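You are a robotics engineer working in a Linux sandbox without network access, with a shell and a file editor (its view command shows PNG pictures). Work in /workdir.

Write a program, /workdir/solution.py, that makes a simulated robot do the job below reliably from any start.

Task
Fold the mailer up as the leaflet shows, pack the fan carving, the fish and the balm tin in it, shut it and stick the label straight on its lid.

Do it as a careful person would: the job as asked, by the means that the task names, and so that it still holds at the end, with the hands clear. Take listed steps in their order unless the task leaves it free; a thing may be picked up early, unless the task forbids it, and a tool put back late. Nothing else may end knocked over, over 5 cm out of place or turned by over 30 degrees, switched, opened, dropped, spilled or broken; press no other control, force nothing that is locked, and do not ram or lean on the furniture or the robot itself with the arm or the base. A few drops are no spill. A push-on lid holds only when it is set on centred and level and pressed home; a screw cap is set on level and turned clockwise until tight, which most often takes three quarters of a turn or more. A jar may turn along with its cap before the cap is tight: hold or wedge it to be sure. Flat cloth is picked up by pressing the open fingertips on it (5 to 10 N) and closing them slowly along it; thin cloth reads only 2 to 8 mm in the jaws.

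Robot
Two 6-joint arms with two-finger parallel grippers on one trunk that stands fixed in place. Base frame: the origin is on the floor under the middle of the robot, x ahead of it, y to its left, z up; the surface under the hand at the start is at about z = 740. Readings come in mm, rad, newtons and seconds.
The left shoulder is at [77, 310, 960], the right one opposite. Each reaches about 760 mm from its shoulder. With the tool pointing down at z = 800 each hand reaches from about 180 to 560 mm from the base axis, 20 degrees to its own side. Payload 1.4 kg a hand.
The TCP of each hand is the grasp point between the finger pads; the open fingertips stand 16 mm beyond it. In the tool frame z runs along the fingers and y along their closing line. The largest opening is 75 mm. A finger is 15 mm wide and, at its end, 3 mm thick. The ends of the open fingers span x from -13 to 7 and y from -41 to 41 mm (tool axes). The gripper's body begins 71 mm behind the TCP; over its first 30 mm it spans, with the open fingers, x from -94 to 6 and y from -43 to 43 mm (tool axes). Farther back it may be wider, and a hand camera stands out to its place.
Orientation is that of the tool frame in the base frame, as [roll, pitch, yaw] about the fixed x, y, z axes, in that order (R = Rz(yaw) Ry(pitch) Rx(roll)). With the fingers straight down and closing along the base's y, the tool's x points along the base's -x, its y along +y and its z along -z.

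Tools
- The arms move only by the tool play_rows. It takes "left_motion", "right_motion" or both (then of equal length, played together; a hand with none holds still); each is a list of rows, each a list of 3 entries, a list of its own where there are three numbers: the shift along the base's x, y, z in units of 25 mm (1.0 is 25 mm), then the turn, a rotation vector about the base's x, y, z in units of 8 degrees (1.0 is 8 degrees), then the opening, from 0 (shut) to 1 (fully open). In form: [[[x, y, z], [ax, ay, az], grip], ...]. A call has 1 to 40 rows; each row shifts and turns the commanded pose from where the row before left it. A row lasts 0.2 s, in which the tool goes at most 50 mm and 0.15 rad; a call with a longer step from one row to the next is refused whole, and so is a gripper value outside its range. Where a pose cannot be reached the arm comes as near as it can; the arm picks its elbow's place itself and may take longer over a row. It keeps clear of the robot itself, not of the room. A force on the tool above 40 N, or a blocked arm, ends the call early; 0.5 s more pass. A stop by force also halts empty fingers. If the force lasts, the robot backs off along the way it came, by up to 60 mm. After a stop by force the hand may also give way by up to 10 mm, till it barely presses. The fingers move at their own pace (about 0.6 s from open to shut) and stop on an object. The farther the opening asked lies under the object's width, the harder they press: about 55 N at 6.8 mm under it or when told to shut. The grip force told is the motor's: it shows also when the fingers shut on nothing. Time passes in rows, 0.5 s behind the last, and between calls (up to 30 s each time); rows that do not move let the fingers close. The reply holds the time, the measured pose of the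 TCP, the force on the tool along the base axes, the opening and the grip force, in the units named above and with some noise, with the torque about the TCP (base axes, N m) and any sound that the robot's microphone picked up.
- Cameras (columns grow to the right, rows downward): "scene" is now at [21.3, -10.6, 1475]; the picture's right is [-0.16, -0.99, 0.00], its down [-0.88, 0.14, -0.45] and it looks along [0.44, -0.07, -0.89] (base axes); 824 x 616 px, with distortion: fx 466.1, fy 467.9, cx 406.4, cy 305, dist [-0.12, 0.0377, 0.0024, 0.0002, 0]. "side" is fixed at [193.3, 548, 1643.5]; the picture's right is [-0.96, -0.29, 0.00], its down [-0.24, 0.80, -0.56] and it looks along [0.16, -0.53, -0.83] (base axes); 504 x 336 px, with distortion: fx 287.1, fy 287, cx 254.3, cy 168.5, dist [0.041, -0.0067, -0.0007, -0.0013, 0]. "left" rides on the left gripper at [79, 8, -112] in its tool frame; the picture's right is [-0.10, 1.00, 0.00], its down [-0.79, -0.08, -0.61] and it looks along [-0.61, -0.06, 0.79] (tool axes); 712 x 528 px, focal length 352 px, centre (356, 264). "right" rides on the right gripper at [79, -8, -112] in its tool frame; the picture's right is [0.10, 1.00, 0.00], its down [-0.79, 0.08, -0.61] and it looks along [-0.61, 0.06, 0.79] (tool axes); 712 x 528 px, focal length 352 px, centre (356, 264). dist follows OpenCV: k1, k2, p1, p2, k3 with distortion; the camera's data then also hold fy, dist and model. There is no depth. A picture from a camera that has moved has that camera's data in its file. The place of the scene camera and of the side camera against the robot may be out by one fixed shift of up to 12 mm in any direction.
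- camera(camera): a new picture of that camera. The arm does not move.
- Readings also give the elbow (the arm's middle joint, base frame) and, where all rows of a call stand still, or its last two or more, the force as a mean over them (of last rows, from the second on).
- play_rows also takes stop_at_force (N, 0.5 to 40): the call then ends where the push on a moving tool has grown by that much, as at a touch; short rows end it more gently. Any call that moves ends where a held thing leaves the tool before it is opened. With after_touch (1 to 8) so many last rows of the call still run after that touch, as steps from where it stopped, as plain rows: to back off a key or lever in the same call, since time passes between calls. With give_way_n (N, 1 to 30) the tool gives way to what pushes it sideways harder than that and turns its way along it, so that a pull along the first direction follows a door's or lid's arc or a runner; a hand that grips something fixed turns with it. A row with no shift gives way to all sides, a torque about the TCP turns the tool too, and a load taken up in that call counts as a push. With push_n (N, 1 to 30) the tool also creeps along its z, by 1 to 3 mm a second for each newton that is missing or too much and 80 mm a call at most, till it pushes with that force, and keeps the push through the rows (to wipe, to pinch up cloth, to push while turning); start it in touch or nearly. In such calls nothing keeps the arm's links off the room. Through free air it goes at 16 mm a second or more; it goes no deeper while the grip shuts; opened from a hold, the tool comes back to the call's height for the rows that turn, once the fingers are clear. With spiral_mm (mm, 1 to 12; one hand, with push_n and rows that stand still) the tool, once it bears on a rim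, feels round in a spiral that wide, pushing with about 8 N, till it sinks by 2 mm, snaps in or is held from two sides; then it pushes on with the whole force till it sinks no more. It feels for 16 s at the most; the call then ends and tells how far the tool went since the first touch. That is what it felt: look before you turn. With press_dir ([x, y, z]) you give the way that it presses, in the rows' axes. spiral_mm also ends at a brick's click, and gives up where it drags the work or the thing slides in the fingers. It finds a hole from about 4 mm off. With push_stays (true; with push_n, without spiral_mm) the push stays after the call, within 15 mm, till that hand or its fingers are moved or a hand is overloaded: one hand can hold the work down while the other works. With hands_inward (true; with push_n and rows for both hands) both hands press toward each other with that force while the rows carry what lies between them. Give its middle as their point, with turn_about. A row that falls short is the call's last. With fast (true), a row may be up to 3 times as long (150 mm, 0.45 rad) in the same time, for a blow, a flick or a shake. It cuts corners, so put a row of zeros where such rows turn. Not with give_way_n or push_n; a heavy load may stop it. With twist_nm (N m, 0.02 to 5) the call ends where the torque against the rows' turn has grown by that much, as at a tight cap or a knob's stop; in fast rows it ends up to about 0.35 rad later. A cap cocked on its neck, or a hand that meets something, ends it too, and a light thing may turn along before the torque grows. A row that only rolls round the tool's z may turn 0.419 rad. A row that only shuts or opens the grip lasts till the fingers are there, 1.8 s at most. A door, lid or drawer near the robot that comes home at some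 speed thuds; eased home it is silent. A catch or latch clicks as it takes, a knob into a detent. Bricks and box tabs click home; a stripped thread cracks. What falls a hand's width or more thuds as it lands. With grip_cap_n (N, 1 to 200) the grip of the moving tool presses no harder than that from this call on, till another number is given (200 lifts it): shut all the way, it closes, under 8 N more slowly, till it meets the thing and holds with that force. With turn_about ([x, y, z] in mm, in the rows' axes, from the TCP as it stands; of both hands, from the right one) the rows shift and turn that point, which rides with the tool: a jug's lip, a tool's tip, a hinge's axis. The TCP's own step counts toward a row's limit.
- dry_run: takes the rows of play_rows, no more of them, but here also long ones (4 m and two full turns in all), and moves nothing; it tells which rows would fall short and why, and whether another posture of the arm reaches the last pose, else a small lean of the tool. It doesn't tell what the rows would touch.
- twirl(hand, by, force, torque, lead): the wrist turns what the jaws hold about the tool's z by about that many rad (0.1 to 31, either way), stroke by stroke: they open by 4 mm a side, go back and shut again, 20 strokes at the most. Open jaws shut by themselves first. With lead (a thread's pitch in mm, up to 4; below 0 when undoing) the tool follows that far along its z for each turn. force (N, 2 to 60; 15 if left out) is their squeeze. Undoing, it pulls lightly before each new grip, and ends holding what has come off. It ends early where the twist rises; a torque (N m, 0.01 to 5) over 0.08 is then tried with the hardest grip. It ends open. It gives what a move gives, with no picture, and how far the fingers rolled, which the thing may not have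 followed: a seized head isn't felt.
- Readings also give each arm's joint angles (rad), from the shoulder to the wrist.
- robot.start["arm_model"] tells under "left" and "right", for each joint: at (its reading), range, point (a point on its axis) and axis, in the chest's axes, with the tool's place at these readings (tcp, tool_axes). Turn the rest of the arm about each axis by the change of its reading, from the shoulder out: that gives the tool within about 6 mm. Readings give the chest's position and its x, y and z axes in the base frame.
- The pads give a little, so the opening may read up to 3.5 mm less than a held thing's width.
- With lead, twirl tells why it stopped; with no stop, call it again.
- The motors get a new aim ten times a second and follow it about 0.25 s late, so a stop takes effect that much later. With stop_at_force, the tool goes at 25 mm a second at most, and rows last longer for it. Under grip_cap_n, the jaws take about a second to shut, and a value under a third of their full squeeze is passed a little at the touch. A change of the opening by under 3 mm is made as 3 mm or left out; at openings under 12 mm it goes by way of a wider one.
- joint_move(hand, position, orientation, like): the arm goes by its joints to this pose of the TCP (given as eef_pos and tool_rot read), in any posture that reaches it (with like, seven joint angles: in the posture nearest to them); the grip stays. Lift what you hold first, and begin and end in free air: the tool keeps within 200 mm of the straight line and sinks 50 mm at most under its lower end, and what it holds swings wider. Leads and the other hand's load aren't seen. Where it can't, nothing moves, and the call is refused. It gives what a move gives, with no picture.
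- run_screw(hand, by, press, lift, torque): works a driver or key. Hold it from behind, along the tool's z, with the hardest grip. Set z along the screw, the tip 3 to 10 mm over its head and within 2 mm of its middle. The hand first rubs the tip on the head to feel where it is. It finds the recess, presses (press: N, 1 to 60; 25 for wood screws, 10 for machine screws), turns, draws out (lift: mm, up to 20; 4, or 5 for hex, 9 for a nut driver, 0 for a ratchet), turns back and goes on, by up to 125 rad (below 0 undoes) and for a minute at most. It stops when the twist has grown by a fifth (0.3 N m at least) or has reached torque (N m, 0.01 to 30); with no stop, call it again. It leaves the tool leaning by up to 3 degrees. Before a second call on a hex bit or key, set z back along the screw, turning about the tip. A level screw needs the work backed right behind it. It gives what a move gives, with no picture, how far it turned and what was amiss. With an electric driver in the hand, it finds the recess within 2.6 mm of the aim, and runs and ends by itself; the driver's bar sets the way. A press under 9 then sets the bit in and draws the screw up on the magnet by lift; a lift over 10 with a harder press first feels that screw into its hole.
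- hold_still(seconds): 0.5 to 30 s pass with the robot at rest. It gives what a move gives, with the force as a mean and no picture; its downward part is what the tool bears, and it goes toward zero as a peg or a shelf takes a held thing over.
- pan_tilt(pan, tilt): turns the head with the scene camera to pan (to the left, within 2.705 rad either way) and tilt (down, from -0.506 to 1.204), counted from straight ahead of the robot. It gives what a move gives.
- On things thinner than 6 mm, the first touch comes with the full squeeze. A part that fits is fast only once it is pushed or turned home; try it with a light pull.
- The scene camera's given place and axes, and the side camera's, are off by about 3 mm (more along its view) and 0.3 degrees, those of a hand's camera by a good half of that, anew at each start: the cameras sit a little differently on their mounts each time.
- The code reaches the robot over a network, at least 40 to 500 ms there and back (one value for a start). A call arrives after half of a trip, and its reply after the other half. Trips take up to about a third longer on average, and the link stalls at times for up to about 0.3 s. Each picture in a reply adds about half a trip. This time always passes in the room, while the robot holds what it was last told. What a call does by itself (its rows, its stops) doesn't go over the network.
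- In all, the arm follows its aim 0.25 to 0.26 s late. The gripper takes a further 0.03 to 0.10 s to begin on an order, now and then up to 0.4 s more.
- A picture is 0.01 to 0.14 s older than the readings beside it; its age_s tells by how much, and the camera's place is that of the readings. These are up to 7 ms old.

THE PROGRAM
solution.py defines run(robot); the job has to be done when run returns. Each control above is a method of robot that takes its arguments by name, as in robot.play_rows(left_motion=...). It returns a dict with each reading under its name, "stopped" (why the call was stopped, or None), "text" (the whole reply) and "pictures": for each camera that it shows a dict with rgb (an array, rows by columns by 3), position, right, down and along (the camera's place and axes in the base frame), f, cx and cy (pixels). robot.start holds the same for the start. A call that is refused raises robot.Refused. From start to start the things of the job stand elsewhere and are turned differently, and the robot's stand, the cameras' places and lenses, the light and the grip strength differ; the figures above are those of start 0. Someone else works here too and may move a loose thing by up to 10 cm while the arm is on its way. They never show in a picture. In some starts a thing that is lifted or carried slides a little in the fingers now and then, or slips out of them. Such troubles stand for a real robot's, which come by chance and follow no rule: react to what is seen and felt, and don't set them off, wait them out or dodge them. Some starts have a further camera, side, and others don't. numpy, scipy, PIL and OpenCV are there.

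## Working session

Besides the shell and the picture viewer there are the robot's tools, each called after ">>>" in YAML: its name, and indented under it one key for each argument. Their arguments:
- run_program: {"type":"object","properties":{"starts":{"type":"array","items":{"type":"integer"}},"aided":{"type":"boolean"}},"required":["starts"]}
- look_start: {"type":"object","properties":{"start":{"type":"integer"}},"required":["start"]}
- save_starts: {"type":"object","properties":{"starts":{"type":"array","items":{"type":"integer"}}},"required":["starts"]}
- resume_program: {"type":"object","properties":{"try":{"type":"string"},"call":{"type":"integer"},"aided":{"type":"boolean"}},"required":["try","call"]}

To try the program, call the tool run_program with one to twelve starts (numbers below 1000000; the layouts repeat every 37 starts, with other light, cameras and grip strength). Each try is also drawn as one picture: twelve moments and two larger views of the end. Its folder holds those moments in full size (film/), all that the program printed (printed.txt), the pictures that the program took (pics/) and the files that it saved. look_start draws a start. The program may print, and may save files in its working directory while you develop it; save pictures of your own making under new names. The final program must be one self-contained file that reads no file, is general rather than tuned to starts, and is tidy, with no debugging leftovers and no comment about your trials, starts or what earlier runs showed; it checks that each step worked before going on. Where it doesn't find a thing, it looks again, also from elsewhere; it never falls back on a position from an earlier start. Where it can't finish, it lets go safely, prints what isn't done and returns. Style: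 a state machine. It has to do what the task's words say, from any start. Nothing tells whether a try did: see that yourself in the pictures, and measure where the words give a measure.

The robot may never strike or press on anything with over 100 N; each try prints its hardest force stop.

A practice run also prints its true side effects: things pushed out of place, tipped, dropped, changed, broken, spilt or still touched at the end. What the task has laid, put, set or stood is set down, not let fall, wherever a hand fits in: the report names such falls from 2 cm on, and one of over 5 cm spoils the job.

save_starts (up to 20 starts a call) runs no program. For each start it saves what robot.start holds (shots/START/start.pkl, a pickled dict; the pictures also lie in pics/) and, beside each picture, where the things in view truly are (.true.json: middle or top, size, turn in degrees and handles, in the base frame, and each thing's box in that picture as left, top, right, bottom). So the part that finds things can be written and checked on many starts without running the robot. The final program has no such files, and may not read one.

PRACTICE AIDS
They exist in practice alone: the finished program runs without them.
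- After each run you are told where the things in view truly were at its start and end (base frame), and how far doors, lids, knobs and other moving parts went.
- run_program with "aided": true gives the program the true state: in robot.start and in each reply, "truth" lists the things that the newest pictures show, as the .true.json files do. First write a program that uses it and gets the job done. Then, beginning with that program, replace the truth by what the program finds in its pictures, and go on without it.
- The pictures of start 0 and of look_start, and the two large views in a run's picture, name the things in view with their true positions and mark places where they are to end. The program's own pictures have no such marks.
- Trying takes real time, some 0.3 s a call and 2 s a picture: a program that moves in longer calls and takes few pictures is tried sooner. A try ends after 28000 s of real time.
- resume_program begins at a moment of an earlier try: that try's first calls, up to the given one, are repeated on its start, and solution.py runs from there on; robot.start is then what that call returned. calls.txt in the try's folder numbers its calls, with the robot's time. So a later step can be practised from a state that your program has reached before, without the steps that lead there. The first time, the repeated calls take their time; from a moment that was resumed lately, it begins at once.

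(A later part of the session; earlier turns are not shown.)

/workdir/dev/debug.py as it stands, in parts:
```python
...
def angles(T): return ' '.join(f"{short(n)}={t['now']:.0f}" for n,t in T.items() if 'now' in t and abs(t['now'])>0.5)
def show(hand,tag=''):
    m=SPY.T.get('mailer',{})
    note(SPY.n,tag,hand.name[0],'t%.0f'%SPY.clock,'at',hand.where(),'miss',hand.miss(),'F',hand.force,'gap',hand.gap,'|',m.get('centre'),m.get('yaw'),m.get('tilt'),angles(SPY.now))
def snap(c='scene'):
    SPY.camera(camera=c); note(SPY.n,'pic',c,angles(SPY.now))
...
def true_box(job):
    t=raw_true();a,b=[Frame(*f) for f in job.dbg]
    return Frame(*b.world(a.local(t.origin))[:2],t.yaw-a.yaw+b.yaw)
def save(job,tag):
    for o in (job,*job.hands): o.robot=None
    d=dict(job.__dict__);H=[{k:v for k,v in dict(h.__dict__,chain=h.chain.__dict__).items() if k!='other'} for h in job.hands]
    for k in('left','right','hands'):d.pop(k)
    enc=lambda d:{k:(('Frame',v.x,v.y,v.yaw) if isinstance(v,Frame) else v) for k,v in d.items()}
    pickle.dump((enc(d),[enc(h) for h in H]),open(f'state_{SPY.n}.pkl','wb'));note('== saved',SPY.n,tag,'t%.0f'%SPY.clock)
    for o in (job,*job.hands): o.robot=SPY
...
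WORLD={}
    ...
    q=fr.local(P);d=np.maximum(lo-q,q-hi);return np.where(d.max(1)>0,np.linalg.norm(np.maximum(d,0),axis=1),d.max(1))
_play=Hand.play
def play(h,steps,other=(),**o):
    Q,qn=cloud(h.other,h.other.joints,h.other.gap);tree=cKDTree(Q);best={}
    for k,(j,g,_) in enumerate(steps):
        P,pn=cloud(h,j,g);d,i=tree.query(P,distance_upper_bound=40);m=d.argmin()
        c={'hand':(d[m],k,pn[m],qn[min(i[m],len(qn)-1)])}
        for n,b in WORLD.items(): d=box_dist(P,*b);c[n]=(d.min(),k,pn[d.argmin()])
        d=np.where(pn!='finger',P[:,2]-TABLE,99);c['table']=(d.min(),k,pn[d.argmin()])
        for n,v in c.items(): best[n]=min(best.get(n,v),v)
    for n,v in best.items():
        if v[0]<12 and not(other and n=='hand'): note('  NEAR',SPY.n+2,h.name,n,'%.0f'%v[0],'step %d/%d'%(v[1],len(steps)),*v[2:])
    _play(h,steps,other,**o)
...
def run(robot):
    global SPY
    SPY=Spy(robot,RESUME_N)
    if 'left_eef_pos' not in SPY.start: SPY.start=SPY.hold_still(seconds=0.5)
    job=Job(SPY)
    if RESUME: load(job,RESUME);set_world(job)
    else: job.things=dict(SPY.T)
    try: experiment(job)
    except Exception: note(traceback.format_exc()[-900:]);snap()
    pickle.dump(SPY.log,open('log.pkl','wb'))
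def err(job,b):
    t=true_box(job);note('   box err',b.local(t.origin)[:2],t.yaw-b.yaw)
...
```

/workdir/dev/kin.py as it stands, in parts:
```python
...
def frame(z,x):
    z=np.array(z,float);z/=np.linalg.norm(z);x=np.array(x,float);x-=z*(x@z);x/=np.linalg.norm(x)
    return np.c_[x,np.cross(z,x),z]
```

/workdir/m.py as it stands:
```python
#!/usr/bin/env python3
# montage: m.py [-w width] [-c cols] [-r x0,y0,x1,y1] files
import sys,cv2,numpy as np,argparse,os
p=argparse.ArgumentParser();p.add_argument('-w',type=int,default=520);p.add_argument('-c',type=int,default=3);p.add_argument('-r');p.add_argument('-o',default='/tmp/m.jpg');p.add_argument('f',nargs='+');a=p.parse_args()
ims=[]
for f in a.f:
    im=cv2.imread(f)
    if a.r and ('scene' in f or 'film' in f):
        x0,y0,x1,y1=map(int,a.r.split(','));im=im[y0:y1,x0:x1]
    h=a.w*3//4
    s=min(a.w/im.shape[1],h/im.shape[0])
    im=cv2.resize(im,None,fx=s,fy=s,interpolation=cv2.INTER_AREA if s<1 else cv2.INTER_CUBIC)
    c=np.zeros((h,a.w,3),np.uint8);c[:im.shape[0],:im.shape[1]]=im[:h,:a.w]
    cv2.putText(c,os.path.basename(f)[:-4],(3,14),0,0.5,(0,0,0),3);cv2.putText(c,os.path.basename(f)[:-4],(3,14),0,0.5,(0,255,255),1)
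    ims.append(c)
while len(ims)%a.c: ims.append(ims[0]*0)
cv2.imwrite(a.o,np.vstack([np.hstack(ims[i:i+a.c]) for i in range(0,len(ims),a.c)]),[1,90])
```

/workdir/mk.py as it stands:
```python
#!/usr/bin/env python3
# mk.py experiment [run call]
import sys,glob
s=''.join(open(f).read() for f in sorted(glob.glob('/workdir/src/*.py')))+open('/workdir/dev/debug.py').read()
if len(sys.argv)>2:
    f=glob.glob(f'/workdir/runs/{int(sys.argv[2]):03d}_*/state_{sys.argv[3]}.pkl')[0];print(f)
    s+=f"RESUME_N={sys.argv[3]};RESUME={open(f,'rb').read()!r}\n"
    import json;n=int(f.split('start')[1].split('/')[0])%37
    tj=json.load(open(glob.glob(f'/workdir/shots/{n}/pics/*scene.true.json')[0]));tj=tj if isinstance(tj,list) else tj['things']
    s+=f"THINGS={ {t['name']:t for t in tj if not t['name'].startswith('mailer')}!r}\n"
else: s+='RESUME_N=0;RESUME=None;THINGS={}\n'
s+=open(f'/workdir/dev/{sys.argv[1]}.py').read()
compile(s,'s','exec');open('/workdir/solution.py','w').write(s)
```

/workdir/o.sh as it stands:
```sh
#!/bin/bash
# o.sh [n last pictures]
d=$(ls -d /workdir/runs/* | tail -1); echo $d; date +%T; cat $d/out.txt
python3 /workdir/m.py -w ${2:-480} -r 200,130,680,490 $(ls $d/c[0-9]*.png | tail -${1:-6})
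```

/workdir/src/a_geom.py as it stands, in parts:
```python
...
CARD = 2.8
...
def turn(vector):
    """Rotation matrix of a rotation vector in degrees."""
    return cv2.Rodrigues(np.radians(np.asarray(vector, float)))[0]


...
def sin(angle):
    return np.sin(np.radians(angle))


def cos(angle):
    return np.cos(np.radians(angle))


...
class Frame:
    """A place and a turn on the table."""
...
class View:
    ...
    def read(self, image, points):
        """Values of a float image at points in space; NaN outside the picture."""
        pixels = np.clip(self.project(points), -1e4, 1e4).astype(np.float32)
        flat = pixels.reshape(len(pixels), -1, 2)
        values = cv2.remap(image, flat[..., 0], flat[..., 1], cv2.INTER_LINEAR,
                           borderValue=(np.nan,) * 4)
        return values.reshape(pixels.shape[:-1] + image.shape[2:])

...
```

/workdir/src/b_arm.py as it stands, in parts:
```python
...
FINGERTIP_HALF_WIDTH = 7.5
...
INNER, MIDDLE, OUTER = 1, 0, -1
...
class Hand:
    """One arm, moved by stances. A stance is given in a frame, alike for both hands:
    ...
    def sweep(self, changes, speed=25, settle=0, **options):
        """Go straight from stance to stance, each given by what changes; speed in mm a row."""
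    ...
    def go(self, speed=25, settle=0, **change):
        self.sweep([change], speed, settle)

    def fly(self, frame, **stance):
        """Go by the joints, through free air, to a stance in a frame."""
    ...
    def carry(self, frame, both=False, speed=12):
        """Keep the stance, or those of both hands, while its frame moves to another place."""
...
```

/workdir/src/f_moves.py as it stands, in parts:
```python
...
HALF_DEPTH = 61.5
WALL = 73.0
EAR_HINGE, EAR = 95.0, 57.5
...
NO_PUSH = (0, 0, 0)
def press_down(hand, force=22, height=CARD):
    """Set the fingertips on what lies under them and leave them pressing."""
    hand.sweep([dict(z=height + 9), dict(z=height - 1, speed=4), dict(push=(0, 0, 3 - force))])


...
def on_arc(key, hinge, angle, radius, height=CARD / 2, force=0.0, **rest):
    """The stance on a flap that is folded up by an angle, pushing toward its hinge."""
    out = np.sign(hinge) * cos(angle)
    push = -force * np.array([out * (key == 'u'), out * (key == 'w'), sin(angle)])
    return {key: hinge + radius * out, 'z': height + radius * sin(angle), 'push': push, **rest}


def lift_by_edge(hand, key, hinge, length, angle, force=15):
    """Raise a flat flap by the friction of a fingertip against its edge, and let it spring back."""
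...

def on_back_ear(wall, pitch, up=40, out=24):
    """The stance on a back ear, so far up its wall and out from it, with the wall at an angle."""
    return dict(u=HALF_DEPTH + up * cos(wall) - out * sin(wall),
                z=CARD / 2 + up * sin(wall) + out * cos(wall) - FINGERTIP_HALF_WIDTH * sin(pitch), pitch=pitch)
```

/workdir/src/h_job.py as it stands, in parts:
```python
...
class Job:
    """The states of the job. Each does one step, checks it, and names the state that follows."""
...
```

```bash
cd /workdir && cat > src/d_box.py <<'E'


# ---------------------------------------------------------------- the mailer with its folds

def make_panels():
    """Each panel's parent, the way from its hinge to its free edge, the hinge's distance, its outline."""
    def both(half):
        return half + [(u, -v) for u, v in half[::-1]]

    panels = {
        'floor': (None, (1, 0), 0, both([(-61.5, 98.2), (61.5, 98.2)])),
        'front': ('floor', (-1, 0), 61.5, both([(-61.5, 95), (-134.5, 95)])),
        'back': ('floor', (1, 0), 61.5, both([(61.5, 95), (134.6, 95)])),
        'lid': ('back', (1, 0), 134.6, both([(134.6, 87.3), (254.4, 87.3)])),
        'tuck': ('lid', (1, 0), 254.4, both([(254.4, 83), (302, 83), (316, 77), (322, 63)]))}
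    ear = [(64.5, 95), (64.5, 152.5), (116, 152.5), (129.5, 129.5), (132, 95)]
    wing = [(137, 87.3), (140.3, 103), (149, 118), (165, 135), (187.5, 150.8), (225, 150.8), (247.3, 87.3)]
    for hand, side in ('left ', 1), ('right ', -1):
        for name, parent, outline in (
                ('front ear', 'front', [(-u, v) for u, v in ear]), ('back ear', 'back', ear), ('wing', 'lid', wing),
                ('outer', 'floor', [(-63, 98.2), (-63, 171.3), (63, 171.3), (63, 98.2)]),
                ('top', hand + 'outer', [(-59, 171.3), (-59, 178.2), (59, 178.2), (59, 171.3)]),
                ('inner', hand + 'top', [(-59, 178.2), (-56.5, 250), (56.5, 250), (59, 178.2)])):
            panels[hand + name] = parent, (0, side), outline[0][1], [(u, v * side) for u, v in outline]
    return panels


PANELS = make_panels()


def fold(frame, angles):
    """Each panel's axes and origin when the mailer lies at a frame, folded by these angles."""
    poses = {None: (frame.axes, frame.origin + [0, 0, CARD / 2])}
    for name, (parent, (du, dv), distance, _) in PANELS.items():
        axes, origin = poses[parent]
        hinge, bent = np.array([du, dv, 0]) * distance, axes @ turn(np.array([dv, -du, 0]) * angles.get(name, 0))
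        poses[name] = bent, origin + (axes - bent) @ hinge
    return poses
E
python3 - <<'E'
s=open('dev/debug.py').read()
s=s.replace("_play=Hand.play\n",'''LONG={'front wall':'front','back wall':'back','outer wall':'outer','wall top':'top','inner wall':'inner','lid wing':'wing','tuck flap':'tuck','lid flap':'tuck'}
def true_angles(T=None):
    A={}
    for n,t in (T or SPY.T).items():
        if 'now' in t:
            n=n[7:]
            for a,b in LONG.items(): n=n.replace(a,b)
            A[n]=t['now']
    return A
def _fill(o):
    o=np.array(o,np.float32);g=np.stack(np.meshgrid(*[np.linspace(a,b,int((b-a)/5)+2) for a,b in zip(o.min(0),o.max(0))]),-1).reshape(-1,2)
    g=np.r_[g[[cv2.pointPolygonTest(o,tuple(map(float,p)),True)>-0.1 for p in g]],o];return np.c_[g,g[:,0]*0]
_PAN={n:_fill(p[3]) for n,p in PANELS.items() if n!='floor'}
def card_cloud():
    ps=fold(true_box(JOB),true_angles());return np.concatenate([p@ps[n][0].T+ps[n][1] for n,p in _PAN.items()]),np.repeat(list(_PAN),[len(p) for p in _PAN.values()])
_play=Hand.play
''')
s=s.replace("tree=cKDTree(Q);best={}\n","tree=cKDTree(Q);best={}\n    if WORLD and 'mailer' in SPY.now: C,cn=card_cloud();ct=cKDTree(C)\n    else: ct=None\n")
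s=s.replace("        for n,v in c.items(): best","        if ct: far=np.linalg.norm(P-P[np.r_[0,len(_FING)]].mean(0),axis=1)>np.hypot(62,g/2);d,i=ct.query(P[far],distance_upper_bound=20);m=d.argmin();c['card']=(d[m]+7,k,pn[far][m],cn[min(i[m],len(cn)-1)])\n        for n,v in c.items(): best")
s=s.replace("    global SPY\n","    global SPY,JOB\n").replace("    job=Job(SPY)\n","    JOB=job=Job(SPY)\n")
open('dev/debug.py','w').write(s)
E
cat >> src/f_moves.py <<'E'


def raise_back_wall(hand, box, start, end, pitch):
    """Grip a back ear and turn its wall up with it; the hand stays there at that pitch."""
    lean = pitch - end
    hand.fly(box, w=EAR_HINGE, gap=40, **on_back_ear(start, start + lean, out=85))
    hand.go(speed=14, **on_back_ear(start, start + lean))
    hand.go(gap=0)
    show(hand, 'ear gripped')
    hand.sweep([on_back_ear(a, a + lean) for a in np.linspace(start, end, 10)])
    show(hand, 'wall up')


def crease_front_wall(hand, box):
    hand.fly(box, u=-125, w=25, z=90, heading=90, roll=-4, pitch=25, gap=70, finger=INNER)
    table = lift_by_edge(hand, 'u', -HALF_DEPTH, WALL, 62)
    hand.sweep([dict(u=-140, z=55, w=50), dict(u=-140, z=table + 5, w=70, roll=-8, pitch=33),
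                dict(u=-120, z=table + 9, speed=8), dict(u=-104, z=22, speed=8, roll=-15, gap=50),
                dict(u=-83, z=38, speed=8, gap=30), dict(u=-61, z=50, speed=8, gap=20)])
    show(hand, 'front90')
    hand.sweep([on_arc('u', -HALF_DEPTH, a, 54) for a in (115, 140, 154, 163)], speed=10)
    show(hand, 'front165')
    hand.sweep([on_arc('u', -HALF_DEPTH, a, 58) for a in (130, 100, 75)] + [dict(z=100, roll=0)], speed=16)


def crease_front_ear(hand, box):
    """Swing a front ear round like a door, so far that it springs back to square."""
    def door(angle, radius=42, z=25):
        return dict(u=-HALF_DEPTH + radius * sin(angle), w=EAR_HINGE + radius * cos(angle), z=z,
                    heading=np.clip(angle - 90, -40, 70))
    hand.fly(box, **door(-28, 48, 100))
    hand.sweep([door(-28, 48, 40)] + [door(a, z=z) for a, z in ((0, 40), (30, 35), (60, 25), (90, 20))], speed=12)
    show(hand, 'door90')
    hand.sweep([door(a, z=18) for a in (115, 135, 150, 160)], speed=12)
    show(hand, 'door160')
    hand.sweep([door(a) for a in (135, 105, 70)] + [dict(z=100)], speed=16)
E
cat > dev/x6.py <<'E'
def experiment(job):
    L,R=job.hands;b=true_box(job)
    L.go(w=200,z=130)
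    raise_back_wall(R,b,0,62,52);snap()
    R.sweep([on_back_ear(a,a-10) for a in (50,38,26)])
    g=Frame(360,b.y+15,0);R.carry(g);show(R,'moved');err(job,g)
    R.go(gap=35);R.go(**on_back_ear(26,16,out=90));err(job,g);show(R,'free');R.go(w=160,z=140)
    save(job,'moved');b=true_box(job)
    L.fly(b,u=38,w=10,z=110,heading=88,pitch=38,gap=30);press_down(L,26);show(L,'hold')
    crease_front_wall(R,true_box(job));show(R,'front done');snap();err(job,b)
    save(job,'front')
    L.sweep([dict(push=NO_PUSH),dict(z=15),dict(w=45,u=25,pitch=30)]);press_down(L,16);show(L,'hold')
    crease_front_ear(R,true_box(job));show(R,'ear done');snap();err(job,b)
E
./mk.py x6 24 144
```

```text
/workdir/runs/024_start28/state_144.pkl
```

>>> resume_program:
  try: "024_start28"
  call: 144
  aided: true

```text
start 28: the program ran to its end; ended at 208 s after 29 calls; force stops 0; side effects: parcel is still touched; picture: runs/025_start28/film.png
truly, at the start (base frame, mm): mailer middle [341.0, -122.0, 741.0], turned -86.0 degrees; fan carving middle [563.0, 209.0, 757.0], turned -92.0 degrees; mailer inside top [345.0, -122.0, 743.0], turned -86.0 degrees; fish middle [483.0, 213.0, 757.0], turned -92.0 degrees; balm tin middle [403.0, 215.0, 757.0], turned -92.0 degrees; label middle [462.0, -435.0, 815.0], turned -90.0 degrees; mailer front wall middle [243.0, -130.0, 741.0], turned to 0.0 degrees (shut 90.0, open 0.0); mailer back wall middle [439.0, -115.0, 741.0], turned to -0.0 degrees (shut 90.0, open 0.0); mailer right outer wall middle [351.0, -257.0, 741.0], turned to 0.0 degrees (shut 90.0, open 0.0); mailer left outer wall middle [331.0, 12.0, 741.0], turned to 0.0 degrees (shut 90.0, open 0.0); yellow duster middle [308.0, 366.0, 758.0],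 its own corners [[218.0, 404.0, 741.0], [199.0, 359.0, 741.0], [398.0, 365.0, 741.0], [348.0, 435.0, 743.0]], 31% lying open; mailer right front ear middle [253.0, -252.0, 741.0], turned to -0.0 degrees (shut 90.0, open 0.0); mailer left front ear middle [235.0, -7.0, 741.0], turned to -0.0 degrees (shut 90.0, open 0.0); mailer right back ear middle [446.0, -238.0, 741.0], turned to 0.0 degrees (shut 90.0, open 0.0); mailer left back ear middle [428.0, 7.0, 741.0], turned to 0.0 degrees (shut 90.0, open 0.0); mailer right wall top middle [354.0, -297.0, 741.0], turned to 0.0 degrees (shut 90.0, open 0.0)
truly, at the end (base frame, mm): mailer middle [331.0, -109.0, 741.0], turned -90.0 degrees; fan carving middle [563.0, 209.0, 757.0], turned -92.0 degrees; mailer inside top [335.0, -109.0, 743.0], turned -90.0 degrees; fish middle [483.0, 213.0, 757.0], turned -92.0 degrees; balm tin middle [403.0, 215.0, 757.0], turned -92.0 degrees; label middle [462.0, -435.0, 815.0], turned -90.0 degrees; mailer back wall middle [429.0, -109.0, 747.0], turned to 9.2 degrees (shut 90.0, open 0.0); mailer left back ear middle [423.0, -10.0, 774.0], turned to 82.8 degrees (shut 90.0, open 0.0); mailer front wall middle [233.0, -109.0, 742.0], turned to 0.9 degrees (shut 90.0, open 0.0); mailer left outer wall middle [331.0, 26.0, 742.0], turned to 0.3 degrees (shut 90.0, open 0.0); mailer right back ear middle [423.0, -206.0, 774.0], turned to 85.4 degrees (shut 90.0, open 0.0); mailer right front ear middle [234.0, -232.0, 742.0], turned to 0.0 degrees (shut 90.0, open 0.0); mailer left wall top middle [331.0, 66.0, 742.0], turned to 6.1 degrees (shut 90.0, open 0.0); mailer lid middle [524.0, -109.0, 762.0], turned to -1.0 degrees (shut 90.0, open 0.0); mailer right outer wall middle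 [331.0, -244.0, 742.0], turned to 0.0 degrees (shut 90.0, open 0.0); mailer left front ear middle [234.0, 14.0, 742.0], turned to 0.5 degrees (shut 90.0, open 0.0)
truly, parts that move: mailer front wall turns from 90 (shut) to 0 (open) degrees: 0 at the start, 0 to 1 on the way, 0.9 at the end; mailer back wall turns from 90 (shut) to 0 (open) degrees: -0 at the start, -0 to 37.6 on the way, 9.2 at the end; mailer right outer wall turns from 90 (shut) to 0 (open) degrees: 0 at the start, -0.1 to 10.9 on the way, 0 at the end; mailer left outer wall turns from 90 (shut) to 0 (open) degrees: 0 at the start, 0 to 10.7 on the way, 0.3 at the end; mailer right front ear turns from 90 (shut) to 0 (open) degrees: -0 at the start, -0 to 0.1 on the way, 0 at the end; mailer left front ear turns from 90 (shut) to 0 (open) degrees: -0 at the start, -0 to 0.5 on the way, 0.5 at the end; mailer right back ear turns from 90 (shut) to 0 (open) degrees: 0 at the start, 0 to 167.1 on the way, 85.4 at the end; mailer left back ear turns from 90 (shut) to 0 (open) degrees: 0 at the start, 0 to 162.6 on the way, 82.8 at the end
```

```bash
cd /workdir && ./o.sh 3
```

```text
/workdir/runs/025_start28
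10:24:51
152 ear gripped r t185 at [101.8  94.5  25. ] miss [ 0.3 -0.5 -1.7] F [-5.1 -1.9  1.7] gap 2.2 | [306.0, -123.0, 742.0] -93.0 0 Rbe=91 Rt=4 Li=32 Lbe=83 Ri=35 Lt=6
154 wall up r t188 at [59.4 97.  42.6] miss [0.3 2.  0.6] F [-4.8 -1.8 11.7] gap 2.2 | [279.0, -124.0, 741.0] -93.0 0 Rbe=91 B=38 Rt=4 Ri=35 Lbe=83 Li=32
155 pic scene Rbe=91 B=38 Rt=4 Ri=35 Lbe=83 Li=32
159 moved r t192 at [88.1 93.2 39.5] miss [ 1.2 -1.8  1.1] F [-4.6 -1.2  1.2] gap 2.2 | [333.0, -107.0, 762.0] -90.0 11 Rbe=86 B=11 Rt=4 Li=32 Lbe=83 Ri=35 Lt=6
   box err [-18.2   2.7] -0.2
   box err [-19.8   1.9] -0.2
163 free r t195 at [59.8 94.7 97.6] miss [ 1.8 -0.3 -0.2] F [ 5.2  2.  -0.8] gap 35.1 | [331.0, -108.0, 751.0] -90.0 9 Rbe=85 Li=31 Lbe=83 Lt=6 B=10 Rt=3 Ri=34
== saved 165 moved t196
169 hold l t203 at [33.6 13.6 -3.4] miss [-4.4  3.6 -5.2] F [-2.3  8.6 28.1] gap 29.6 | [331.0, -109.0, 741.0] -90.0 0 B=9 Lbe=83 Rbe=85 F=1 Lt=6 L=-1 Ri=34
 in lift_by_edge
    hand.go(**{key: hinge + out * (length + 6)}, z=14, push=NO_PUSH)
    ~~~~~~~^^^^^^^^^^^^^^^^^^^^^^^^^^^^^^^^^^^^^^^^^^^^^^^^^^^^^^^^^
  File "solution.py", line 287, in go
    self.sweep([change], speed, settle)
    ~~~~~~~~~~^^^^^^^^^^^^^^^^^^^^^^^^^
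  File "solution.py", line 283, in sweep
    self.play(steps + steps[-1:] * settle, **options)
    ~~~~~~~~~^^^^^^^^^^^^^^^^^^^^^^^^^^^^^^^^^^^^^^^^
  File "solution.py", line 780, in play
    _play(h,steps,other,**o)
    ~~~~~^^^^^^^^^^^^^^^^^^^
  File "solution.py", line 259, in play
    raise Failed('a move is out of reach: ' + trial)
<run_path>.Failed: a move is out of reach: right hand would fall short: row 2, 3, 4 (row 2: the arm would meet the robot's body; short by 4.0 mm and 0.0 rad; no clear posture reaches the last pose from here; it does with the tool turned by [-0.175, 0.175, 0.07] rad about the base axes)

173 pic scene B=9 Lbe=83 F=1 Rbe=85 Lt=6 L=-1
```

```bash
cd /workdir && python3 - <<'E'
s=open('src/f_moves.py').read()
a=s.index('def on_back_ear');b=s.index('def crease_front_wall')
s=s[:a]+'''def on_back_ear(wall, pitch, up=36, out=20, hover=0):
    """The stance on a back ear, so far up its wall and out from it, with the wall at an angle."""
    height = CARD / 2 + up * sin(wall) + out * cos(wall) - FINGERTIP_HALF_WIDTH * abs(sin(pitch))
    return dict(u=HALF_DEPTH + up * cos(wall) - out * sin(wall), z=height + hover, pitch=pitch)


def grip_back_ear(hand, box, wall, pitch):
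    hand.fly(box, w=EAR_HINGE + 2, gap=40, **on_back_ear(wall, pitch, out=90))
    hand.sweep([dict(speed=16, **on_back_ear(wall, pitch)), dict(w=EAR_HINGE)])
    hand.go(gap=0)
    show(hand, 'ear gripped')


def turn_back_wall(hand, start, end):
    """Turn the back wall by its gripped ear, with its foot a little above the table."""
    lean = hand.stance['pitch'] - start
    hand.sweep([on_back_ear(a, a + lean, hover=5) for a in np.linspace(start, end, 9)])
    show(hand, 'wall turned')


def leave_back_ear(hand, wall):
    hand.go(gap=35)
    hand.go(**on_back_ear(wall, hand.stance['pitch'], out=90, hover=10))


'''+s[b:]
open('src/f_moves.py','w').write(s)
s=open('dev/x6.py').read()
a=s.index('    raise_back');b=s.index("    save(job,'moved')")
s=s[:a]+'''    grip_back_ear(R,b,0,-5);turn_back_wall(R,0,48)
    grip_back_ear(L,b,48,8);leave_back_ear(R,48);R.go(w=200,z=150,pitch=10)
    turn_back_wall(L,48,95);snap();turn_back_wall(L,95,42)
    g=Frame(360,b.y+15,0);L.carry(g);show(L,'moved');err(job,g)
    L.go(**on_back_ear(42,2))
    leave_back_ear(L,42);err(job,g);show(L,'free')
'''+s[b:]
open('dev/x6.py','w').write(s)
E
./mk.py x6 24 144
```

```text
/workdir/runs/024_start28/state_144.pkl
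```

>>> resume_program:
  try: "024_start28"
  call: 144
  aided: true

```text
start 28: the program ran to its end; ended at 194 s after 20 calls; force stops 0; side effects: parcel left back ear is still touched; picture: runs/026_start28/film.png
truly, at the start (base frame, mm): mailer middle [341.0, -122.0, 741.0], turned -86.0 degrees; fan carving middle [563.0, 209.0, 757.0], turned -92.0 degrees; mailer inside top [345.0, -122.0, 743.0], turned -86.0 degrees; fish middle [483.0, 213.0, 757.0], turned -92.0 degrees; balm tin middle [403.0, 215.0, 757.0], turned -92.0 degrees; label middle [462.0, -435.0, 815.0], turned -90.0 degrees; mailer front wall middle [243.0, -130.0, 741.0], turned to 0.0 degrees (shut 90.0, open 0.0); mailer back wall middle [439.0, -115.0, 741.0], turned to -0.0 degrees (shut 90.0, open 0.0); mailer right outer wall middle [351.0, -257.0, 741.0], turned to 0.0 degrees (shut 90.0, open 0.0); mailer left outer wall middle [331.0, 12.0, 741.0], turned to 0.0 degrees (shut 90.0, open 0.0); yellow duster middle [308.0, 366.0, 758.0], its own corners [[218.0, 404.0, 741.0], [199.0, 359.0, 741.0], [398.0, 365.0, 741.0], [348.0, 435.0, 743.0]], 31% lying open; mailer right front ear middle [253.0, -252.0, 741.0], turned to -0.0 degrees (shut 90.0, open 0.0); mailer left front ear middle [235.0, -7.0, 741.0], turned to -0.0 degrees (shut 90.0, open 0.0); mailer right back ear middle [446.0, -238.0, 741.0], turned to 0.0 degrees (shut 90.0, open 0.0); mailer left back ear middle [428.0, 7.0, 741.0], turned to 0.0 degrees (shut 90.0, open 0.0); mailer right wall top middle [354.0, -297.0, 741.0], turned to 0.0 degrees (shut 90.0, open 0.0)
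truly, at the end (base frame, mm): mailer middle [287.0, -123.0, 743.0], turned -93.0 degrees; fan carving middle [563.0, 209.0, 757.0], turned -92.0 degrees; mailer inside top [291.0, -123.0, 744.0], turned -93.0 degrees; fish middle [483.0, 213.0, 757.0], turned -92.0 degrees; balm tin middle [403.0, 215.0, 757.0], turned -92.0 degrees; label middle [462.0, -435.0, 815.0], turned -90.0 degrees; mailer right back ear middle [355.0, -224.0, 787.0], turned to 85.4 degrees (shut 90.0, open 0.0); mailer left back ear middle [364.0, -32.0, 787.0], turned to 90.4 degrees (shut 90.0, open 0.0); mailer left lid wing middle [459.0, -17.0, 825.0], turned to 0.1 degrees (shut 90.0, open 0.0); mailer back wall middle [378.0, -128.0, 766.0], turned to 37.0 degrees (shut 90.0, open 0.0); mailer right lid wing middle [448.0, -246.0, 825.0], turned to 0.1 degrees (shut 90.0, open 0.0); mailer right outer wall middle [281.0, -258.0, 743.0], turned to 0.1 degrees (shut 90.0, open 0.0); mailer left outer wall middle [294.0, 12.0, 743.0], turned to 0.0 degrees (shut 90.0, open 0.0); mailer right wall top middle [278.0, -298.0, 743.0], turned to 3.6 degrees (shut 90.0, open 0.0); mailer left wall top middle [296.0, 52.0, 743.0], turned to 6.0 degrees (shut 90.0, open 0.0); mailer lid middle [454.0, -131.0, 825.0], turned to -0.2 degrees (shut 90.0, open 0.0)
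truly, parts that move: mailer front wall turns from 90 (shut) to 0 (open) degrees: 0 at the start, 0 to 0 on the way, 0 at the end; mailer back wall turns from 90 (shut) to 0 (open) degrees: -0 at the start, -0.1 to 37.6 on the way, 37 at the end; mailer right outer wall turns from 90 (shut) to 0 (open) degrees: 0 at the start, 0 to 0.1 on the way, 0.1 at the end; mailer left outer wall turns from 90 (shut) to 0 (open) degrees: 0 at the start, 0 to 0.1 on the way, 0 at the end; mailer right front ear turns from 90 (shut) to 0 (open) degrees: -0 at the start, -0 to -0 on the way, 0 at the end; mailer left front ear turns from 90 (shut) to 0 (open) degrees: -0 at the start, -0 to -0 on the way, -0 at the end; mailer right back ear turns from 90 (shut) to 0 (open) degrees: 0 at the start, 0 to 90.8 on the way, 85.4 at the end; mailer left back ear turns from 90 (shut) to 0 (open) degrees: 0 at the start, 0 to 90.7 on the way, 90.4 at the end
```

```bash
cd /workdir && ./o.sh 3
```

```text
/workdir/runs/026_start28
10:26:47
152 ear gripped r t185 at [99.3 94.4 20.6] miss [ 1.8 -0.6 -0.2] F [-4.4 -1.5  1.1] gap 2.2 | [306.0, -122.0, 742.0] -93.0 0 Rbe=90 Rt=4 Li=32 Ri=35 Lbe=83 Lt=6
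154 wall turned r t188 at [61.4 96.7 37.1] miss [-9.3  1.7 -4.3] F [-1.  -1.5  3. ] gap 2.2 | [283.0, -124.0, 742.0] -93.0 0 Rbe=91 B=37 Rt=4 Ri=35 Lbe=83 Li=32
160 ear gripped l t193 at [70.1 94.9 40.6] miss [-0.6 -0.1  0.1] F [-6.   7.1  0.2] gap 2.2 | [288.0, -123.0, 742.0] -93.0 1 Rbe=90 Lbe=91 B=38 Rt=4 Lt=6
                    ~~~~~~~~~~~~~~^^^^^^
  File "solution.py", line 589, in leave_back_ear
    hand.go(**on_back_ear(wall, hand.stance['pitch'], out=90, hover=10))
    ~~~~~~~^^^^^^^^^^^^^^^^^^^^^^^^^^^^^^^^^^^^^^^^^^^^^^^^^^^^^^^^^^^^^
  File "solution.py", line 287, in go
    self.sweep([change], speed, settle)
    ~~~~~~~~~~^^^^^^^^^^^^^^^^^^^^^^^^^
  File "solution.py", line 283, in sweep
    self.play(steps + steps[-1:] * settle, **options)
    ~~~~~~~~~^^^^^^^^^^^^^^^^^^^^^^^^^^^^^^^^^^^^^^^^
  File "solution.py", line 788, in play
    _play(h,steps,other,**o)
    ~~~~~^^^^^^^^^^^^^^^^^^^
  File "solution.py", line 259, in play
    raise Failed('a move is out of reach: ' + trial)
<run_path>.Failed: a move is out of reach: right hand would fall short: row 2, 3 (row 2: the arm would meet the robot's body; short by 3.0 mm and 0.0 rad; another posture of the arm reaches the last pose)

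164 pic scene Rbe=85 Lbe=90 B=37 Rt=4 Lt=6
```

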